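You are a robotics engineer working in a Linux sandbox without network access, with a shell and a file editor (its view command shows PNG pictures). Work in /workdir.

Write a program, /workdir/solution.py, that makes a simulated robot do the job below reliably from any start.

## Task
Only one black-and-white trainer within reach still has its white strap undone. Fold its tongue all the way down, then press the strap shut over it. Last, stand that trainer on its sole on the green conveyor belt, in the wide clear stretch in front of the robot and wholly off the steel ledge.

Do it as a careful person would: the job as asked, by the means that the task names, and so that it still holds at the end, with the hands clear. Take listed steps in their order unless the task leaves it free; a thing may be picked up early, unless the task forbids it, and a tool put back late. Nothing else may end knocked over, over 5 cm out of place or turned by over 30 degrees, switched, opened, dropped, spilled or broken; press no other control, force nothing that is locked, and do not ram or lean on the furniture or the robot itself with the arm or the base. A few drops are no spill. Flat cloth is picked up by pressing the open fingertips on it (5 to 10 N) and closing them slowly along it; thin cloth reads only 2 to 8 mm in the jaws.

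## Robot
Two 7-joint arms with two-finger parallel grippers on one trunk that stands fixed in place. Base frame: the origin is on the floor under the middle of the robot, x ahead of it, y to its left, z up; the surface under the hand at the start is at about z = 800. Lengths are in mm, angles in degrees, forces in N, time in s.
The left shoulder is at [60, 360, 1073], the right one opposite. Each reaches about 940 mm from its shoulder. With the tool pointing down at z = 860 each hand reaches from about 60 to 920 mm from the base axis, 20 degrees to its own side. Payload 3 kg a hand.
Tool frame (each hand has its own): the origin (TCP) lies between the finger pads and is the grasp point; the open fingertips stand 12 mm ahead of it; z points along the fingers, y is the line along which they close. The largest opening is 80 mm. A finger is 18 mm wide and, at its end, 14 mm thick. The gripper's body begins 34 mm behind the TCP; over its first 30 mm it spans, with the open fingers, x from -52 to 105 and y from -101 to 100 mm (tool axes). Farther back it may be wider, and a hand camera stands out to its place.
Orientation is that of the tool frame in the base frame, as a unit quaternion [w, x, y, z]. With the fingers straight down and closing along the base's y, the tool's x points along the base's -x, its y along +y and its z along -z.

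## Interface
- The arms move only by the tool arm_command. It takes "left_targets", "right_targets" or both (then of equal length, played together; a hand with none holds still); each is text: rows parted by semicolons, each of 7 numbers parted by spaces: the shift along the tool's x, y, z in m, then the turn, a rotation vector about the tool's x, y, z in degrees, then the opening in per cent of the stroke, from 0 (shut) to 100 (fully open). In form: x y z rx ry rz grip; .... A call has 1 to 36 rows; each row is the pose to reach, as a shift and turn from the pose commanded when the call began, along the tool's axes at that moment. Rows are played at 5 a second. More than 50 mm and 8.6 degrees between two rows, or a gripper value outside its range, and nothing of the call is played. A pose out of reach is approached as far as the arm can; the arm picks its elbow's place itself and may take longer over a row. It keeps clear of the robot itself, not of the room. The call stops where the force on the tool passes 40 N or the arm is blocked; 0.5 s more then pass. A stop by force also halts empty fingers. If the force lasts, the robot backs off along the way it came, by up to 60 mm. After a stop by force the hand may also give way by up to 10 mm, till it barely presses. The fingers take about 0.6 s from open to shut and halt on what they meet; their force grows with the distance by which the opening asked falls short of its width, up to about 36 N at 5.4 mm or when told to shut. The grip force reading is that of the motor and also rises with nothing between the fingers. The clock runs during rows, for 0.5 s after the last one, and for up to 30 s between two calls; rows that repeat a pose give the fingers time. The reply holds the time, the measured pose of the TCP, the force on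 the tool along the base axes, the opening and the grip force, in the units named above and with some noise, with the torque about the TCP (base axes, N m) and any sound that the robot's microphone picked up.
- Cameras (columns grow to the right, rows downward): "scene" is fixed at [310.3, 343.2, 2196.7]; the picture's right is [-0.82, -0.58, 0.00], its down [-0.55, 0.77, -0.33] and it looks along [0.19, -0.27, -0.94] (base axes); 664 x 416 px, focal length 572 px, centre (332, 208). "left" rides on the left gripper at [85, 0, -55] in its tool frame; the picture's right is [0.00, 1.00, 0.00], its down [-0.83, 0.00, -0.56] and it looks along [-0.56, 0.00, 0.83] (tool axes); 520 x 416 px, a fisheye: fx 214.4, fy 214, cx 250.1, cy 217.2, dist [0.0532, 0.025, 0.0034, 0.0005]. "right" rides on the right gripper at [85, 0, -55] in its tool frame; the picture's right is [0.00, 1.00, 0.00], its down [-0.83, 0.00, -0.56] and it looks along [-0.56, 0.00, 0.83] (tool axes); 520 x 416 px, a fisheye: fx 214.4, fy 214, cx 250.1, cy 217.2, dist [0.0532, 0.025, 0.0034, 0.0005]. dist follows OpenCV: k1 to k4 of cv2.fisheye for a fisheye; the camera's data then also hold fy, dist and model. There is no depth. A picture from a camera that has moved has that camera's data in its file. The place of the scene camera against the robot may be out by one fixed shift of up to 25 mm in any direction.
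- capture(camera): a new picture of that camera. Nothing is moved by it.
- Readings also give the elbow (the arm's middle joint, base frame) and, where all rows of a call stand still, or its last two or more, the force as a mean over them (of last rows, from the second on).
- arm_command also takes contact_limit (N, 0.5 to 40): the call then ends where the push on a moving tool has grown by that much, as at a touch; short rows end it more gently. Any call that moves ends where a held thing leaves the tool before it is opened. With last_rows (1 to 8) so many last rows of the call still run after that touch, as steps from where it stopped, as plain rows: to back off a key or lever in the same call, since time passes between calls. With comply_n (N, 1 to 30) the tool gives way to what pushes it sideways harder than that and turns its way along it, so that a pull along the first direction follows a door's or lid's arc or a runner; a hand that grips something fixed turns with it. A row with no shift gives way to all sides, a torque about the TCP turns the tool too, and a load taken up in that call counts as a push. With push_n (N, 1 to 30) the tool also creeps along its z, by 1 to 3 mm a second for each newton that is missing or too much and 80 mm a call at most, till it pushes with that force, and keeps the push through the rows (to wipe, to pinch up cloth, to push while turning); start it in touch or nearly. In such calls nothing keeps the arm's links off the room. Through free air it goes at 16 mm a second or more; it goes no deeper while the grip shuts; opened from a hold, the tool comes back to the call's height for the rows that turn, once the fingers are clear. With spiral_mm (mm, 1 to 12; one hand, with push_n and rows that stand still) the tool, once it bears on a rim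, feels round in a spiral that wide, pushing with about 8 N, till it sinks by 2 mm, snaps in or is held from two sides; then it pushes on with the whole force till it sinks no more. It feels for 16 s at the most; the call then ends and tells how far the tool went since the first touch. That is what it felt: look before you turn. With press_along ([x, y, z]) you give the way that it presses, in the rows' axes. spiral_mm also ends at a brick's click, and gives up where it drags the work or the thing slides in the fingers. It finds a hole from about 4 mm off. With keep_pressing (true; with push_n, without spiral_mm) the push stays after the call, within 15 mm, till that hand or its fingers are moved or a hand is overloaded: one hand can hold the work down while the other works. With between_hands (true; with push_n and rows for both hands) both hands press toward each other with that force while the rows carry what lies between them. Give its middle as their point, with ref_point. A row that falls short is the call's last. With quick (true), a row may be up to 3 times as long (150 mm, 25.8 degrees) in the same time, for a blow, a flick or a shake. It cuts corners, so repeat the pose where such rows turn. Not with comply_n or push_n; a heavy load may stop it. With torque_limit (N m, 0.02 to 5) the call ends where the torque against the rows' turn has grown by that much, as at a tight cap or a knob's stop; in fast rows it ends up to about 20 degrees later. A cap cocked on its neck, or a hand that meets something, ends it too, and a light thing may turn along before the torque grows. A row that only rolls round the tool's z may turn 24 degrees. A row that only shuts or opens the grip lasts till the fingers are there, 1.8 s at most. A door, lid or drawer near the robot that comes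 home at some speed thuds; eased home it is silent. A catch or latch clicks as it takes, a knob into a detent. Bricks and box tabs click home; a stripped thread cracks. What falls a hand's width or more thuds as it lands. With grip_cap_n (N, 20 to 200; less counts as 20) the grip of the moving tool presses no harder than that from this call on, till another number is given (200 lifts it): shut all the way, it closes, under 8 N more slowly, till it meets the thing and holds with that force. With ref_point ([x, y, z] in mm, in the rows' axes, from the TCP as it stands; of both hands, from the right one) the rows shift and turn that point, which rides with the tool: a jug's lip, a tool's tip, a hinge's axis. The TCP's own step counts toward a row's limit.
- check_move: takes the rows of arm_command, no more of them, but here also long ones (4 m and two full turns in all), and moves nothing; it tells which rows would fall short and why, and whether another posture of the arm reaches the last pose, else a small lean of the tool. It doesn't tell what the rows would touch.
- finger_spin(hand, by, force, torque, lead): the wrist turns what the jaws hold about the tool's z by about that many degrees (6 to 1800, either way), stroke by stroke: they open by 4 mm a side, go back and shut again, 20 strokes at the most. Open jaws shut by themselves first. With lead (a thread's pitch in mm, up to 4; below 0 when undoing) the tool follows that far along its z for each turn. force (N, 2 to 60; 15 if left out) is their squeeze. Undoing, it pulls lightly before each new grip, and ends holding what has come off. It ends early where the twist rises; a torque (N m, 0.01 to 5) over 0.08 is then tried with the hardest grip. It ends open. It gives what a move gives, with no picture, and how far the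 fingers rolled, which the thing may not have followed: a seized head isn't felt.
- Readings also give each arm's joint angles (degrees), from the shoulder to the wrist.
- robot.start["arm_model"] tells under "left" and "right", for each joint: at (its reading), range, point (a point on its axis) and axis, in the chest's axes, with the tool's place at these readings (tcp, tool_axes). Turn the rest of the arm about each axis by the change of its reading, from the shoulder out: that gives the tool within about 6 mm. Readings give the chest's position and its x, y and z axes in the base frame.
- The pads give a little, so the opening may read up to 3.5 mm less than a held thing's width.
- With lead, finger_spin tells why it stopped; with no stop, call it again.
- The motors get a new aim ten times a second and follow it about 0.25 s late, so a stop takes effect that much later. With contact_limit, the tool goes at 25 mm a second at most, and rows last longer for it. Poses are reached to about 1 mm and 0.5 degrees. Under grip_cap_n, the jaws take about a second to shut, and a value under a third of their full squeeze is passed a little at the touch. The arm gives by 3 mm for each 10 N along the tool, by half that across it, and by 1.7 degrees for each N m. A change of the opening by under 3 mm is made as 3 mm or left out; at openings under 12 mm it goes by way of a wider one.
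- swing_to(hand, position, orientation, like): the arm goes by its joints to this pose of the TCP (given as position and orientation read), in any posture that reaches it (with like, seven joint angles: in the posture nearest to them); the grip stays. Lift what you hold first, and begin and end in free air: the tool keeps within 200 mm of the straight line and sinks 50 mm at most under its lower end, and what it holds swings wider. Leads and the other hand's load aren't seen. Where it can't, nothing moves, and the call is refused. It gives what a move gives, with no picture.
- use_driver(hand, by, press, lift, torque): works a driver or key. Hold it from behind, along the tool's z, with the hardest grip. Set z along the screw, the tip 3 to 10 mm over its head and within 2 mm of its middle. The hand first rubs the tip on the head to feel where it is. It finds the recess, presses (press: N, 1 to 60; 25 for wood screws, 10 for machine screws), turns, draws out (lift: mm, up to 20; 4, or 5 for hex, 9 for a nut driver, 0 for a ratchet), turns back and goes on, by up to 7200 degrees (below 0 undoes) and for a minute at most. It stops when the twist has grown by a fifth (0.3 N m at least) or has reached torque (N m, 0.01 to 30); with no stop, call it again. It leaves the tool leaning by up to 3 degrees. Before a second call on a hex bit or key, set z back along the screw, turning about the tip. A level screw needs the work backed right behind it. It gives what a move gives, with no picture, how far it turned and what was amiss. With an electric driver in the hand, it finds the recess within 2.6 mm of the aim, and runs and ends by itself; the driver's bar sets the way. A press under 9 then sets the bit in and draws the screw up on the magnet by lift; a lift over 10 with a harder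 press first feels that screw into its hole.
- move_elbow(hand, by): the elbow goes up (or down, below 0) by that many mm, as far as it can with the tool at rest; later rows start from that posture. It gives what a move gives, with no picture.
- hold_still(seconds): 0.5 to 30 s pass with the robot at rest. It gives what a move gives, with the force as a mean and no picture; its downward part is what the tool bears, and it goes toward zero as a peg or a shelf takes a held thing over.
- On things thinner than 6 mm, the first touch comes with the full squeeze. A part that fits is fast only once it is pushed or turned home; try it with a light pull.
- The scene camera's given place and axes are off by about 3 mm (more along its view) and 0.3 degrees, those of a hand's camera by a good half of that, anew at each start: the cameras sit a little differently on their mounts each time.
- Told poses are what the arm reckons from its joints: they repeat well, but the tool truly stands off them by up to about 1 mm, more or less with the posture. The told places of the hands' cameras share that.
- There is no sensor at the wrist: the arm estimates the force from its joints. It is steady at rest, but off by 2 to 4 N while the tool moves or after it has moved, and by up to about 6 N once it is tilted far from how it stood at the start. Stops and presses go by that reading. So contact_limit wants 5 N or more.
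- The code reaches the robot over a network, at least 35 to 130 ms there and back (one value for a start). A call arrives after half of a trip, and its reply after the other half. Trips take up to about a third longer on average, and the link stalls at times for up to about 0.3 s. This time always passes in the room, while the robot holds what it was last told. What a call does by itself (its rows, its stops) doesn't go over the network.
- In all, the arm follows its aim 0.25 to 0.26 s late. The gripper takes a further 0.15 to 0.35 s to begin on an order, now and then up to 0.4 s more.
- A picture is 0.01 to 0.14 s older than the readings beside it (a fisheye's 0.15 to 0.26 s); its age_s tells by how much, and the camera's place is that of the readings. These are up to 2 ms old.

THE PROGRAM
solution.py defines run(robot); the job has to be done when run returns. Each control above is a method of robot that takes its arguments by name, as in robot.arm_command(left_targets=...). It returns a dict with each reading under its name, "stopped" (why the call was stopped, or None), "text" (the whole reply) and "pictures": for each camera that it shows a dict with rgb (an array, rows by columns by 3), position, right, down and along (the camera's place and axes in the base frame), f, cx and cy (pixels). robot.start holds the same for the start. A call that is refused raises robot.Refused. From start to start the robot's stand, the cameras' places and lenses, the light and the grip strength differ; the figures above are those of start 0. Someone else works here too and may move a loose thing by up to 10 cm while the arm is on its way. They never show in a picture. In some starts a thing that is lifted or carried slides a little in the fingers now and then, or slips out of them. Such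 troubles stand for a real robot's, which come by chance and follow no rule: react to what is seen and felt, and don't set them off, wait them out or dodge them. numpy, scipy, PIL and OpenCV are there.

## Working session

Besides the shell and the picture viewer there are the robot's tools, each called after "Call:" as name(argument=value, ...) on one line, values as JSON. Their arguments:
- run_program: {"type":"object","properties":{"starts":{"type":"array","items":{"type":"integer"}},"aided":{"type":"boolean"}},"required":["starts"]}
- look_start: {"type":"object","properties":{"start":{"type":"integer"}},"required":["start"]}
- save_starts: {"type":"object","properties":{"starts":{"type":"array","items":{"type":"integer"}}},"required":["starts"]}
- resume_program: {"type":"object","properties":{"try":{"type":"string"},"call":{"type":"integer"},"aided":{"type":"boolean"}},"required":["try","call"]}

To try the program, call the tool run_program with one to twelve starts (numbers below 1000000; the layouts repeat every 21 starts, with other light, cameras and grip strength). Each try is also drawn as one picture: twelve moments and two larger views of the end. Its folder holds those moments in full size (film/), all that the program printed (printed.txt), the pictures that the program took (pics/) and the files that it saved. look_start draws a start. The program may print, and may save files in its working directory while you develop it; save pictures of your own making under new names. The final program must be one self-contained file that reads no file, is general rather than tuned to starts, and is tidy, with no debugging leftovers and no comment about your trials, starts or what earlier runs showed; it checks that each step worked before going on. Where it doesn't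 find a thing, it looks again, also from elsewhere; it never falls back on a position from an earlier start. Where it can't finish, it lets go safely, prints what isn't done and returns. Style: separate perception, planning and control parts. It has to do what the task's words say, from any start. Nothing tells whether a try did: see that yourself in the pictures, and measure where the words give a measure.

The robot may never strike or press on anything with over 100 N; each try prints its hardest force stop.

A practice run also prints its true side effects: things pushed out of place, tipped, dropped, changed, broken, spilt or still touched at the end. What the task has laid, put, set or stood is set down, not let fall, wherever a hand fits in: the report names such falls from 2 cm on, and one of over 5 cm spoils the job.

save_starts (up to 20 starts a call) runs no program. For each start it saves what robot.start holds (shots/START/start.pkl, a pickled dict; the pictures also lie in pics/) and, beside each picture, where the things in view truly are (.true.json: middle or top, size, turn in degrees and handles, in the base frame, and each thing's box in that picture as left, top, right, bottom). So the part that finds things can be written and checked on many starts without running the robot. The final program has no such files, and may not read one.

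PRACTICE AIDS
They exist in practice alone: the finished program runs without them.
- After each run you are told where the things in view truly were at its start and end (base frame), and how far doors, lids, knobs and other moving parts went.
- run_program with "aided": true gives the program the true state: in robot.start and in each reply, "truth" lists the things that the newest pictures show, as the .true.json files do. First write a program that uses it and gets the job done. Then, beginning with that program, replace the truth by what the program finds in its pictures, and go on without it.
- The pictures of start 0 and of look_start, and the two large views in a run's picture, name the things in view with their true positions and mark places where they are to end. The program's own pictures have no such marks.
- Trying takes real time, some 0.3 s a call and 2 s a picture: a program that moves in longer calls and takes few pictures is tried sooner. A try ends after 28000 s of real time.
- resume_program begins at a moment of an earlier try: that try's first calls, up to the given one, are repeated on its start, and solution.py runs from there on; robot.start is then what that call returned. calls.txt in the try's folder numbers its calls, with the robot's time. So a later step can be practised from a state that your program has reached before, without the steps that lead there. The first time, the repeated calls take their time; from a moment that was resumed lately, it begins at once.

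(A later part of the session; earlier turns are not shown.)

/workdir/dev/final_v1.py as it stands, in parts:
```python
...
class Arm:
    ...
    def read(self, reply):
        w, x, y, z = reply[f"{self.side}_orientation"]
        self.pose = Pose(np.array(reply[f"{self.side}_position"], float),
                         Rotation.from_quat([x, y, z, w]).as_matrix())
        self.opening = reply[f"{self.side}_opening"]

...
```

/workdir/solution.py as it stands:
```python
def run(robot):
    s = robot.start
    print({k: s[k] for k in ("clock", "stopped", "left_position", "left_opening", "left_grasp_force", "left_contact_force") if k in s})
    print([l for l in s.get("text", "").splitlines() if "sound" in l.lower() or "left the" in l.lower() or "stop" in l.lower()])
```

Call:
resume_program(try="026_start6304", call=51)

```text
start 6304: the program ran to its end; ended at 102 s after 0 calls; force stops 0; side effects: shoe a outer is still touched; shoe a inner is still touched; picture: runs/030_start6304/film.png
truly, at the start (base frame, mm): shoe tongue middle [510.0, 89.0, 898.0], turned to 35.0 degrees (shut 0.0, open 75.0); hook-and-loop strap middle [484.0, 48.0, 891.0], turned to 60.0 degrees (shut 0.0, open 88.0); medium black-and-white left trainer middle [502.0, 92.0, 853.0], turned -115.0 degrees; conveyor belt top [850.0, 130.0, 800.0], turned -90.0 degrees; strap end middle [492.0, 65.0, 946.0], turned to 48.0 degrees (shut 0.0, open 70.0); outer side of the collar middle [662.0, 376.0, 874.0], turned to -0.0 degrees (shut 0.0, open 28.0); shoe tongue middle [691.0, 407.0, 882.0], turned to -0.0 degrees (shut 0.0, open 75.0); inner side of the collar middle [657.0, 434.0, 874.0], turned to -0.0 degrees (shut 0.0, open 28.0); strap end middle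 [701.0, 376.0, 873.0], turned to -0.0 degrees (shut 0.0, open 70.0); hook-and-loop strap middle [697.0, 426.0, 887.0], turned to -0.0 degrees (shut 0.0, open 88.0); inner side of the collar middle [458.0, 81.0, 872.0], turned to -0.0 degrees (shut 0.0, open 28.0); medium shoe form middle [478.0, 310.0, 855.0], turned -67.0 degrees; inner side of the collar middle [649.0, 464.0, 874.0], turned to -0.0 degrees (shut 0.0, open 28.0); medium shoe form middle [478.0, 310.0, 848.0], turned -67.0 degrees; small shoe form middle [446.0, -176.0, 845.0], turned -84.0 degrees; small shoe form middle [446.0, -176.0, 838.0], turned -84.0 degrees
truly, at the end (base frame, mm): shoe tongue middle [663.0, 151.0, 895.0], turned to -0.0 degrees (shut 0.0, open 75.0); hook-and-loop strap middle [667.0, 132.0, 899.0], turned to -0.0 degrees (shut 0.0, open 88.0); medium black-and-white left trainer middle [668.0, 149.0, 867.0], turned -101.0 degrees; conveyor belt top [850.0, 130.0, 800.0], turned -90.0 degrees; outer side of the collar middle [639.0, 184.0, 887.0], turned to -0.0 degrees (shut 0.0, open 28.0); inner side of the collar middle [628.0, 129.0, 887.0], turned to -0.0 degrees (shut 0.0, open 28.0); strap end middle [677.0, 180.0, 885.0], turned to -0.0 degrees (shut 0.0, open 70.0); outer side of the collar middle [662.0, 376.0, 874.0], turned to -0.0 degrees (shut 0.0, open 28.0); medium shoe form middle [478.0, 310.0, 855.0], turned -67.0 degrees; medium shoe form middle [478.0, 310.0, 848.0], turned -67.0 degrees; medium shoe form middle [478.0, 310.0, 841.0], turned -67.0 degrees; strap end middle [701.0, 376.0, 873.0], turned to -0.0 degrees (shut 0.0, open 70.0); medium shoe form middle [478.0, 310.0, 834.0], turned -67.0 degrees; medium shoe form middle [478.0, 310.0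, 827.0], turned -67.0 degrees; medium shoe form middle [478.0, 310.0, 820.0], turned -67.0 degrees; shoe tongue middle [691.0, 407.0, 882.0], turned to -0.0 degrees (shut 0.0, open 75.0)
truly, parts that move: shoe tongue turns from 0 (shut) to 75 (open) degrees: 35 at the start, 35 to 35 on the way, 35 at the end; hook-and-loop strap turns from 0 (shut) to 88 (open) degrees: 60 at the start, 60 to 60 on the way, 60 at the end; strap end turns from 0 (shut) to 70 (open) degrees: 48 at the start, 48 to 48 on the way, 48 at the end; outer side of the collar turns from 0 (shut) to 28 (open) degrees: -0 at the start, -0 to -0 on the way, -0 at the end; shoe tongue turns from 0 (shut) to 75 (open) degrees: -0 at the start, -0 to -0 on the way, -0 at the end; inner side of the collar turns from 0 (shut) to 28 (open) degrees: -0 at the start, -0 to -0 on the way, -0 at the end; strap end turns from 0 (shut) to 70 (open) degrees: -0 at the start, -0 to -0 on the way, -0 at the end; hook-and-loop strap turns from 0 (shut) to 88 (open) degrees: -0 at the start, -0 to -0 on the way, -0 at the end
{'clock': 101.9, 'stopped': None, 'left_position': [639.3, 156.3, 887.8], 'left_opening': 71.8, 'left_grasp_force': 39.1, 'left_contact_force': [-0.5, 1.2, -2.3]}
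[]
```

Call:
resume_program(try="026_start3151", call=49)

```text
start 3151: the program ran to its end; ended at 94 s after 0 calls; force stops 0; side effects: shoe a outer is still touched; shoe a inner is still touched; picture: runs/031_start3151/film.png
truly, at the start (base frame, mm): shoe tongue middle [510.0, 89.0, 898.0], turned to 35.0 degrees (shut 0.0, open 75.0); hook-and-loop strap middle [484.0, 48.0, 891.0], turned to 60.0 degrees (shut 0.0, open 88.0); medium black-and-white left trainer middle [502.0, 92.0, 853.0], turned -115.0 degrees; conveyor belt top [850.0, 130.0, 800.0], turned -90.0 degrees; outer side of the collar middle [662.0, 376.0, 874.0], turned to -0.0 degrees (shut 0.0, open 28.0); strap end middle [492.0, 65.0, 946.0], turned to 48.0 degrees (shut 0.0, open 70.0); shoe tongue middle [691.0, 407.0, 882.0], turned to -0.0 degrees (shut 0.0, open 75.0); strap end middle [701.0, 376.0, 873.0], turned to -0.0 degrees (shut 0.0, open 70.0); hook-and-loop strap middle [697.0, 426.0, 887.0], turned to -0.0 degrees (shut 0.0, open 88.0); medium shoe form middle [478.0, 310.0, 855.0], turned -67.0 degrees; inner side of the collar middle [657.0, 434.0, 874.0], turned to -0.0 degrees (shut 0.0, open 28.0); medium shoe form middle [478.0, 310.0, 848.0], turned -67.0 degrees; medium shoe form middle [478.0, 310.0, 841.0], turned -67.0 degrees; inner side of the collar middle [649.0, 464.0, 874.0], turned to -0.0 degrees (shut 0.0, open 28.0); medium shoe form middle [478.0, 310.0, 834.0], turned -67.0 degrees; hook-and-loop strap middle [687.0, 480.0, 887.0], turned to -0.0 degrees (shut 0.0, open 88.0)
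truly, at the end (base frame, mm): shoe tongue middle [594.0, 123.0, 880.0], turned to -0.0 degrees (shut 0.0, open 75.0); hook-and-loop strap middle [596.0, 104.0, 885.0], turned to -0.0 degrees (shut 0.0, open 88.0); medium black-and-white left trainer middle [598.0, 121.0, 853.0], turned -105.0 degrees; conveyor belt top [850.0, 130.0, 800.0], turned -90.0 degrees; outer side of the collar middle [572.0, 159.0, 872.0], turned to -0.0 degrees (shut 0.0, open 28.0); inner side of the collar middle [557.0, 104.0, 872.0], turned to -0.0 degrees (shut 0.0, open 28.0); strap end middle [609.0, 152.0, 871.0], turned to -0.0 degrees (shut 0.0, open 70.0); medium shoe form middle [478.0, 310.0, 855.0], turned -67.0 degrees; medium shoe form middle [478.0, 310.0, 848.0], turned -67.0 degrees; medium shoe form middle [478.0, 310.0, 841.0], turned -67.0 degrees; medium shoe form middle [478.0, 310.0, 834.0], turned -67.0 degrees; medium shoe form middle [478.0, 310.0, 827.0], turned -67.0 degrees; medium shoe form middle [478.0, 310.0, 820.0], turned -67.0 degrees; outer side of the collar middle [662.0, 376.0, 874.0], turned to -0.0 degrees (shut 0.0, open 28.0); small shoe form middle [459.0, 375.0, 838.0], turned -84.0 degrees; small shoe form middle [459.0, 375.0, 831.0], turned -84.0 degrees
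truly, parts that move: shoe tongue turns from 0 (shut) to 75 (open) degrees: 35 at the start, 35 to 35 on the way, 35 at the end; hook-and-loop strap turns from 0 (shut) to 88 (open) degrees: 60 at the start, 60 to 60 on the way, 60 at the end; outer side of the collar turns from 0 (shut) to 28 (open) degrees: -0 at the start, -0 to -0 on the way, -0 at the end; strap end turns from 0 (shut) to 70 (open) degrees: 48 at the start, 48 to 48 on the way, 48 at the end; shoe tongue turns from 0 (shut) to 75 (open) degrees: -0 at the start, -0 to -0 on the way, -0 at the end; strap end turns from 0 (shut) to 70 (open) degrees: -0 at the start, -0 to -0 on the way, -0 at the end; hook-and-loop strap turns from 0 (shut) to 88 (open) degrees: -0 at the start, -0 to -0 on the way, -0 at the end; inner side of the collar turns from 0 (shut) to 28 (open) degrees: -0 at the start, -0 to -0 on the way, -0 at the end
{'clock': 94.4, 'stopped': None, 'left_position': [575.2, 128.6, 872.2], 'left_opening': 72.1, 'left_grasp_force': 45.0, 'left_contact_force': [0.1, 2.3, 2.2]}
[]
```

Call:
resume_program(try="026_start6304", call=49)

```text
start 6304: the program ran to its end; ended at 99 s after 0 calls; force stops 0; side effects: shoe a outer is still touched; shoe a inner is still touched; picture: runs/032_start6304/film.png
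truly, at the start (base frame, mm): shoe tongue middle [510.0, 89.0, 898.0], turned to 35.0 degrees (shut 0.0, open 75.0); hook-and-loop strap middle [484.0, 48.0, 891.0], turned to 60.0 degrees (shut 0.0, open 88.0); medium black-and-white left trainer middle [502.0, 92.0, 853.0], turned -115.0 degrees; conveyor belt top [850.0, 130.0, 800.0], turned -90.0 degrees; strap end middle [492.0, 65.0, 946.0], turned to 48.0 degrees (shut 0.0, open 70.0); outer side of the collar middle [662.0, 376.0, 874.0], turned to -0.0 degrees (shut 0.0, open 28.0); shoe tongue middle [691.0, 407.0, 882.0], turned to -0.0 degrees (shut 0.0, open 75.0); inner side of the collar middle [657.0, 434.0, 874.0], turned to -0.0 degrees (shut 0.0, open 28.0); strap end middle [701.0, 376.0, 873.0], turned to -0.0 degrees (shut 0.0, open 70.0); hook-and-loop strap middle [697.0, 426.0, 887.0], turned to -0.0 degrees (shut 0.0, open 88.0); inner side of the collar middle [458.0, 81.0, 872.0], turned to -0.0 degrees (shut 0.0, open 28.0); medium shoe form middle [478.0, 310.0, 855.0], turned -67.0 degrees; inner side of the collar middle [649.0, 464.0, 874.0], turned to -0.0 degrees (shut 0.0, open 28.0); medium shoe form middle [478.0, 310.0, 848.0], turned -67.0 degrees; small shoe form middle [446.0, -176.0, 845.0], turned -84.0 degrees; small shoe form middle [446.0, -176.0, 838.0], turned -84.0 degrees
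truly, at the end (base frame, mm): shoe tongue middle [592.0, 130.0, 880.0], turned to -0.0 degrees (shut 0.0, open 75.0); hook-and-loop strap middle [594.0, 111.0, 885.0], turned to -0.0 degrees (shut 0.0, open 88.0); medium black-and-white left trainer middle [596.0, 128.0, 853.0], turned -108.0 degrees; conveyor belt top [850.0, 130.0, 800.0], turned -90.0 degrees; outer side of the collar middle [572.0, 166.0, 872.0], turned to -0.0 degrees (shut 0.0, open 28.0); inner side of the collar middle [555.0, 112.0, 873.0], turned to -0.0 degrees (shut 0.0, open 28.0); strap end middle [609.0, 158.0, 871.0], turned to -0.0 degrees (shut 0.0, open 70.0); medium shoe form middle [478.0, 310.0, 855.0], turned -67.0 degrees; medium shoe form middle [478.0, 310.0, 848.0], turned -67.0 degrees; medium shoe form middle [478.0, 310.0, 841.0], turned -67.0 degrees; medium shoe form middle [478.0, 310.0, 834.0], turned -67.0 degrees; medium shoe form middle [478.0, 310.0, 827.0], turned -67.0 degrees; medium shoe form middle [478.0, 310.0, 820.0], turned -67.0 degrees; outer side of the collar middle [662.0, 376.0, 874.0], turned to -0.0 degrees (shut 0.0, open 28.0); small shoe form middle [459.0, 375.0, 838.0], turned -84.0 degrees; small shoe form middle [459.0, 375.0, 831.0], turned -84.0 degrees
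truly, parts that move: shoe tongue turns from 0 (shut) to 75 (open) degrees: 35 at the start, 35 to 35 on the way, 35 at the end; hook-and-loop strap turns from 0 (shut) to 88 (open) degrees: 60 at the start, 60 to 60 on the way, 60 at the end; strap end turns from 0 (shut) to 70 (open) degrees: 48 at the start, 48 to 48 on the way, 48 at the end; outer side of the collar turns from 0 (shut) to 28 (open) degrees: -0 at the start, -0 to -0 on the way, -0 at the end; shoe tongue turns from 0 (shut) to 75 (open) degrees: -0 at the start, -0 to -0 on the way, -0 at the end; inner side of the collar turns from 0 (shut) to 28 (open) degrees: -0 at the start, -0 to -0 on the way, -0 at the end; strap end turns from 0 (shut) to 70 (open) degrees: -0 at the start, -0 to -0 on the way, -0 at the end; hook-and-loop strap turns from 0 (shut) to 88 (open) degrees: -0 at the start, -0 to -0 on the way, -0 at the end
{'clock': 98.5, 'stopped': None, 'left_position': [568.9, 138.2, 873.0], 'left_opening': 71.8, 'left_grasp_force': 38.7, 'left_contact_force': [-0.8, -0.2, -1.5]}
[]
```

Call:
resume_program(try="026_start3151", call=52)

```text
start 3151: the program ran to its end; ended at 100 s after 0 calls; force stops 0; side effects: shoe a outer is still touched; shoe a inner is still touched; picture: runs/033_start3151/film.png
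truly, at the start (base frame, mm): shoe tongue middle [510.0, 89.0, 898.0], turned to 35.0 degrees (shut 0.0, open 75.0); hook-and-loop strap middle [484.0, 48.0, 891.0], turned to 60.0 degrees (shut 0.0, open 88.0); medium black-and-white left trainer middle [502.0, 92.0, 853.0], turned -115.0 degrees; conveyor belt top [850.0, 130.0, 800.0], turned -90.0 degrees; outer side of the collar middle [662.0, 376.0, 874.0], turned to -0.0 degrees (shut 0.0, open 28.0); strap end middle [492.0, 65.0, 946.0], turned to 48.0 degrees (shut 0.0, open 70.0); shoe tongue middle [691.0, 407.0, 882.0], turned to -0.0 degrees (shut 0.0, open 75.0); strap end middle [701.0, 376.0, 873.0], turned to -0.0 degrees (shut 0.0, open 70.0); hook-and-loop strap middle [697.0, 426.0, 887.0], turned to -0.0 degrees (shut 0.0, open 88.0); medium shoe form middle [478.0, 310.0, 855.0], turned -67.0 degrees; inner side of the collar middle [657.0, 434.0, 874.0], turned to -0.0 degrees (shut 0.0, open 28.0); medium shoe form middle [478.0, 310.0, 848.0], turned -67.0 degrees; medium shoe form middle [478.0, 310.0, 841.0], turned -67.0 degrees; inner side of the collar middle [649.0, 464.0, 874.0], turned to -0.0 degrees (shut 0.0, open 28.0); medium shoe form middle [478.0, 310.0, 834.0], turned -67.0 degrees; hook-and-loop strap middle [687.0, 480.0, 887.0], turned to -0.0 degrees (shut 0.0, open 88.0)
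truly, at the end (base frame, mm): shoe tongue middle [698.0, 153.0, 880.0], turned to -0.0 degrees (shut 0.0, open 75.0); hook-and-loop strap middle [703.0, 134.0, 885.0], turned to -0.0 degrees (shut 0.0, open 88.0); medium black-and-white left trainer middle [703.0, 152.0, 853.0], turned -97.0 degrees; conveyor belt top [850.0, 130.0, 800.0], turned -90.0 degrees; outer side of the collar middle [672.0, 185.0, 873.0], turned to -0.0 degrees (shut 0.0, open 28.0); inner side of the collar middle [665.0, 129.0, 873.0], turned to -0.0 degrees (shut 0.0, open 28.0); strap end middle [710.0, 183.0, 871.0], turned to -0.0 degrees (shut 0.0, open 70.0); outer side of the collar middle [662.0, 376.0, 874.0], turned to -0.0 degrees (shut 0.0, open 28.0); strap end middle [701.0, 376.0, 873.0], turned to -0.0 degrees (shut 0.0, open 70.0); shoe tongue middle [691.0, 407.0, 882.0], turned to -0.0 degrees (shut 0.0, open 75.0); medium shoe form middle [478.0, 310.0, 855.0], turned -67.0 degrees; medium shoe form middle [478.0, 310.0, 848.0], turned -67.0 degrees; medium shoe form middle [478.0, 310.0, 841.0], turned -67.0 degrees; medium shoe form middle [478.0, 310.0, 834.0], turned -67.0 degrees; large black-and-white right trainer middle [696.0, 408.0, 855.0], turned -86.0 degrees; medium shoe form middle [478.0, 310.0, 827.0], turned -67.0 degrees
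truly, parts that move: shoe tongue turns from 0 (shut) to 75 (open) degrees: 35 at the start, 35 to 35 on the way, 35 at the end; hook-and-loop strap turns from 0 (shut) to 88 (open) degrees: 60 at the start, 60 to 60 on the way, 60 at the end; outer side of the collar turns from 0 (shut) to 28 (open) degrees: -0 at the start, -0 to -0 on the way, -0 at the end; strap end turns from 0 (shut) to 70 (open) degrees: 48 at the start, 48 to 48 on the way, 48 at the end; shoe tongue turns from 0 (shut) to 75 (open) degrees: -0 at the start, -0 to -0 on the way, -0 at the end; strap end turns from 0 (shut) to 70 (open) degrees: -0 at the start, -0 to -0 on the way, -0 at the end; hook-and-loop strap turns from 0 (shut) to 88 (open) degrees: -0 at the start, -0 to -0 on the way, -0 at the end; inner side of the collar turns from 0 (shut) to 28 (open) degrees: -0 at the start, -0 to -0 on the way, -0 at the end
{'clock': 100.3, 'stopped': "stopped in row 8 (left hand): the force on the tool changed by as much as was asked; the commanded pose now lies on the row's line, as far along as the tool got", 'left_position': [679.3, 155.8, 872.4], 'left_opening': 72.1, 'left_grasp_force': 45.2, 'left_contact_force': [-1.3, -0.3, 2.5]}
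["stopped in row 8 (left hand): the force on the tool changed by as much as was asked; the commanded pose now lies on the row's line, as far along as the tool got"]
```

Call:
resume_program(try="026_start6304", call=52)

```text
start 6304: the program ran to its end; ended at 104 s after 0 calls; force stops 0; side effects: shoe a outer is still touched; shoe a inner is still touched; picture: runs/034_start6304/film.png
truly, at the start (base frame, mm): shoe tongue middle [510.0, 89.0, 898.0], turned to 35.0 degrees (shut 0.0, open 75.0); hook-and-loop strap middle [484.0, 48.0, 891.0], turned to 60.0 degrees (shut 0.0, open 88.0); medium black-and-white left trainer middle [502.0, 92.0, 853.0], turned -115.0 degrees; conveyor belt top [850.0, 130.0, 800.0], turned -90.0 degrees; strap end middle [492.0, 65.0, 946.0], turned to 48.0 degrees (shut 0.0, open 70.0); outer side of the collar middle [662.0, 376.0, 874.0], turned to -0.0 degrees (shut 0.0, open 28.0); shoe tongue middle [691.0, 407.0, 882.0], turned to -0.0 degrees (shut 0.0, open 75.0); inner side of the collar middle [657.0, 434.0, 874.0], turned to -0.0 degrees (shut 0.0, open 28.0); strap end middle [701.0, 376.0, 873.0], turned to -0.0 degrees (shut 0.0, open 70.0); hook-and-loop strap middle [697.0, 426.0, 887.0], turned to -0.0 degrees (shut 0.0, open 88.0); inner side of the collar middle [458.0, 81.0, 872.0], turned to -0.0 degrees (shut 0.0, open 28.0); medium shoe form middle [478.0, 310.0, 855.0], turned -67.0 degrees; inner side of the collar middle [649.0, 464.0, 874.0], turned to -0.0 degrees (shut 0.0, open 28.0); medium shoe form middle [478.0, 310.0, 848.0], turned -67.0 degrees; small shoe form middle [446.0, -176.0, 845.0], turned -84.0 degrees; small shoe form middle [446.0, -176.0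, 838.0], turned -84.0 degrees
truly, at the end (base frame, mm): shoe tongue middle [656.0, 152.0, 880.0], turned to -0.0 degrees (shut 0.0, open 75.0); hook-and-loop strap middle [659.0, 133.0, 885.0], turned to -0.0 degrees (shut 0.0, open 88.0); medium black-and-white left trainer middle [660.0, 150.0, 853.0], turned -102.0 degrees; conveyor belt top [850.0, 130.0, 800.0], turned -90.0 degrees; outer side of the collar middle [632.0, 186.0, 872.0], turned to -0.0 degrees (shut 0.0, open 28.0); inner side of the collar middle [621.0, 130.0, 872.0], turned to -0.0 degrees (shut 0.0, open 28.0); strap end middle [670.0, 181.0, 871.0], turned to -0.0 degrees (shut 0.0, open 70.0); outer side of the collar middle [662.0, 376.0, 874.0], turned to -0.0 degrees (shut 0.0, open 28.0); medium shoe form middle [478.0, 310.0, 855.0], turned -67.0 degrees; medium shoe form middle [478.0, 310.0, 848.0], turned -67.0 degrees; medium shoe form middle [478.0, 310.0, 841.0], turned -67.0 degrees; strap end middle [701.0, 376.0, 873.0], turned to -0.0 degrees (shut 0.0, open 70.0); medium shoe form middle [478.0, 310.0, 834.0], turned -67.0 degrees; medium shoe form middle [478.0, 310.0, 827.0], turned -67.0 degrees; medium shoe form middle [478.0, 310.0, 820.0], turned -67.0 degrees; shoe tongue middle [691.0, 407.0, 882.0], turned to -0.0 degrees (shut 0.0, open 75.0)
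truly, parts that move: shoe tongue turns from 0 (shut) to 75 (open) degrees: 35 at the start, 35 to 35 on the way, 35 at the end; hook-and-loop strap turns from 0 (shut) to 88 (open) degrees: 60 at the start, 60 to 60 on the way, 60 at the end; strap end turns from 0 (shut) to 70 (open) degrees: 48 at the start, 48 to 48 on the way, 48 at the end; outer side of the collar turns from 0 (shut) to 28 (open) degrees: -0 at the start, -0 to -0 on the way, -0 at the end; shoe tongue turns from 0 (shut) to 75 (open) degrees: -0 at the start, -0 to -0 on the way, -0 at the end; inner side of the collar turns from 0 (shut) to 28 (open) degrees: -0 at the start, -0 to -0 on the way, -0 at the end; strap end turns from 0 (shut) to 70 (open) degrees: -0 at the start, -0 to -0 on the way, -0 at the end; hook-and-loop strap turns from 0 (shut) to 88 (open) degrees: -0 at the start, -0 to -0 on the way, -0 at the end
{'clock': 103.7, 'stopped': "stopped in row 3 (left hand): the force on the tool changed by as much as was asked; the commanded pose now lies on the row's line, as far along as the tool got", 'left_position': [639.6, 156.0, 888.4], 'left_opening': 65.3, 'left_grasp_force': 37.2, 'left_contact_force': [-0.1, 0.6, 1.1]}
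["stopped in row 3 (left hand): the force on the tool changed by as much as was asked; the commanded pose now lies on the row's line, as far along as the tool got"]
```

```bash
cd /workdir; cp dev/final_v1.py solution.py; md5sum solution.py; python3 -c "import ast;ast.parse(open('solution.py').read());print('ok')"; ls runs | sed 's/.*start//' | sort -n | uniq | tr '\n' ' '
```

```text
afb2cf70b57616212c3fb399baac819e  solution.py
ok
0 1 2 3 4 5 6 7 8 9 10 11 12 13 14 15 16 17 18 19 20 21 22 24 25 26 27 28 42 105 106 107 108 109 110 111 112 113 114 115 116 2100 3151 4242 5007 6304 7777 12345 21006 54321 98765 420003 876543 
```

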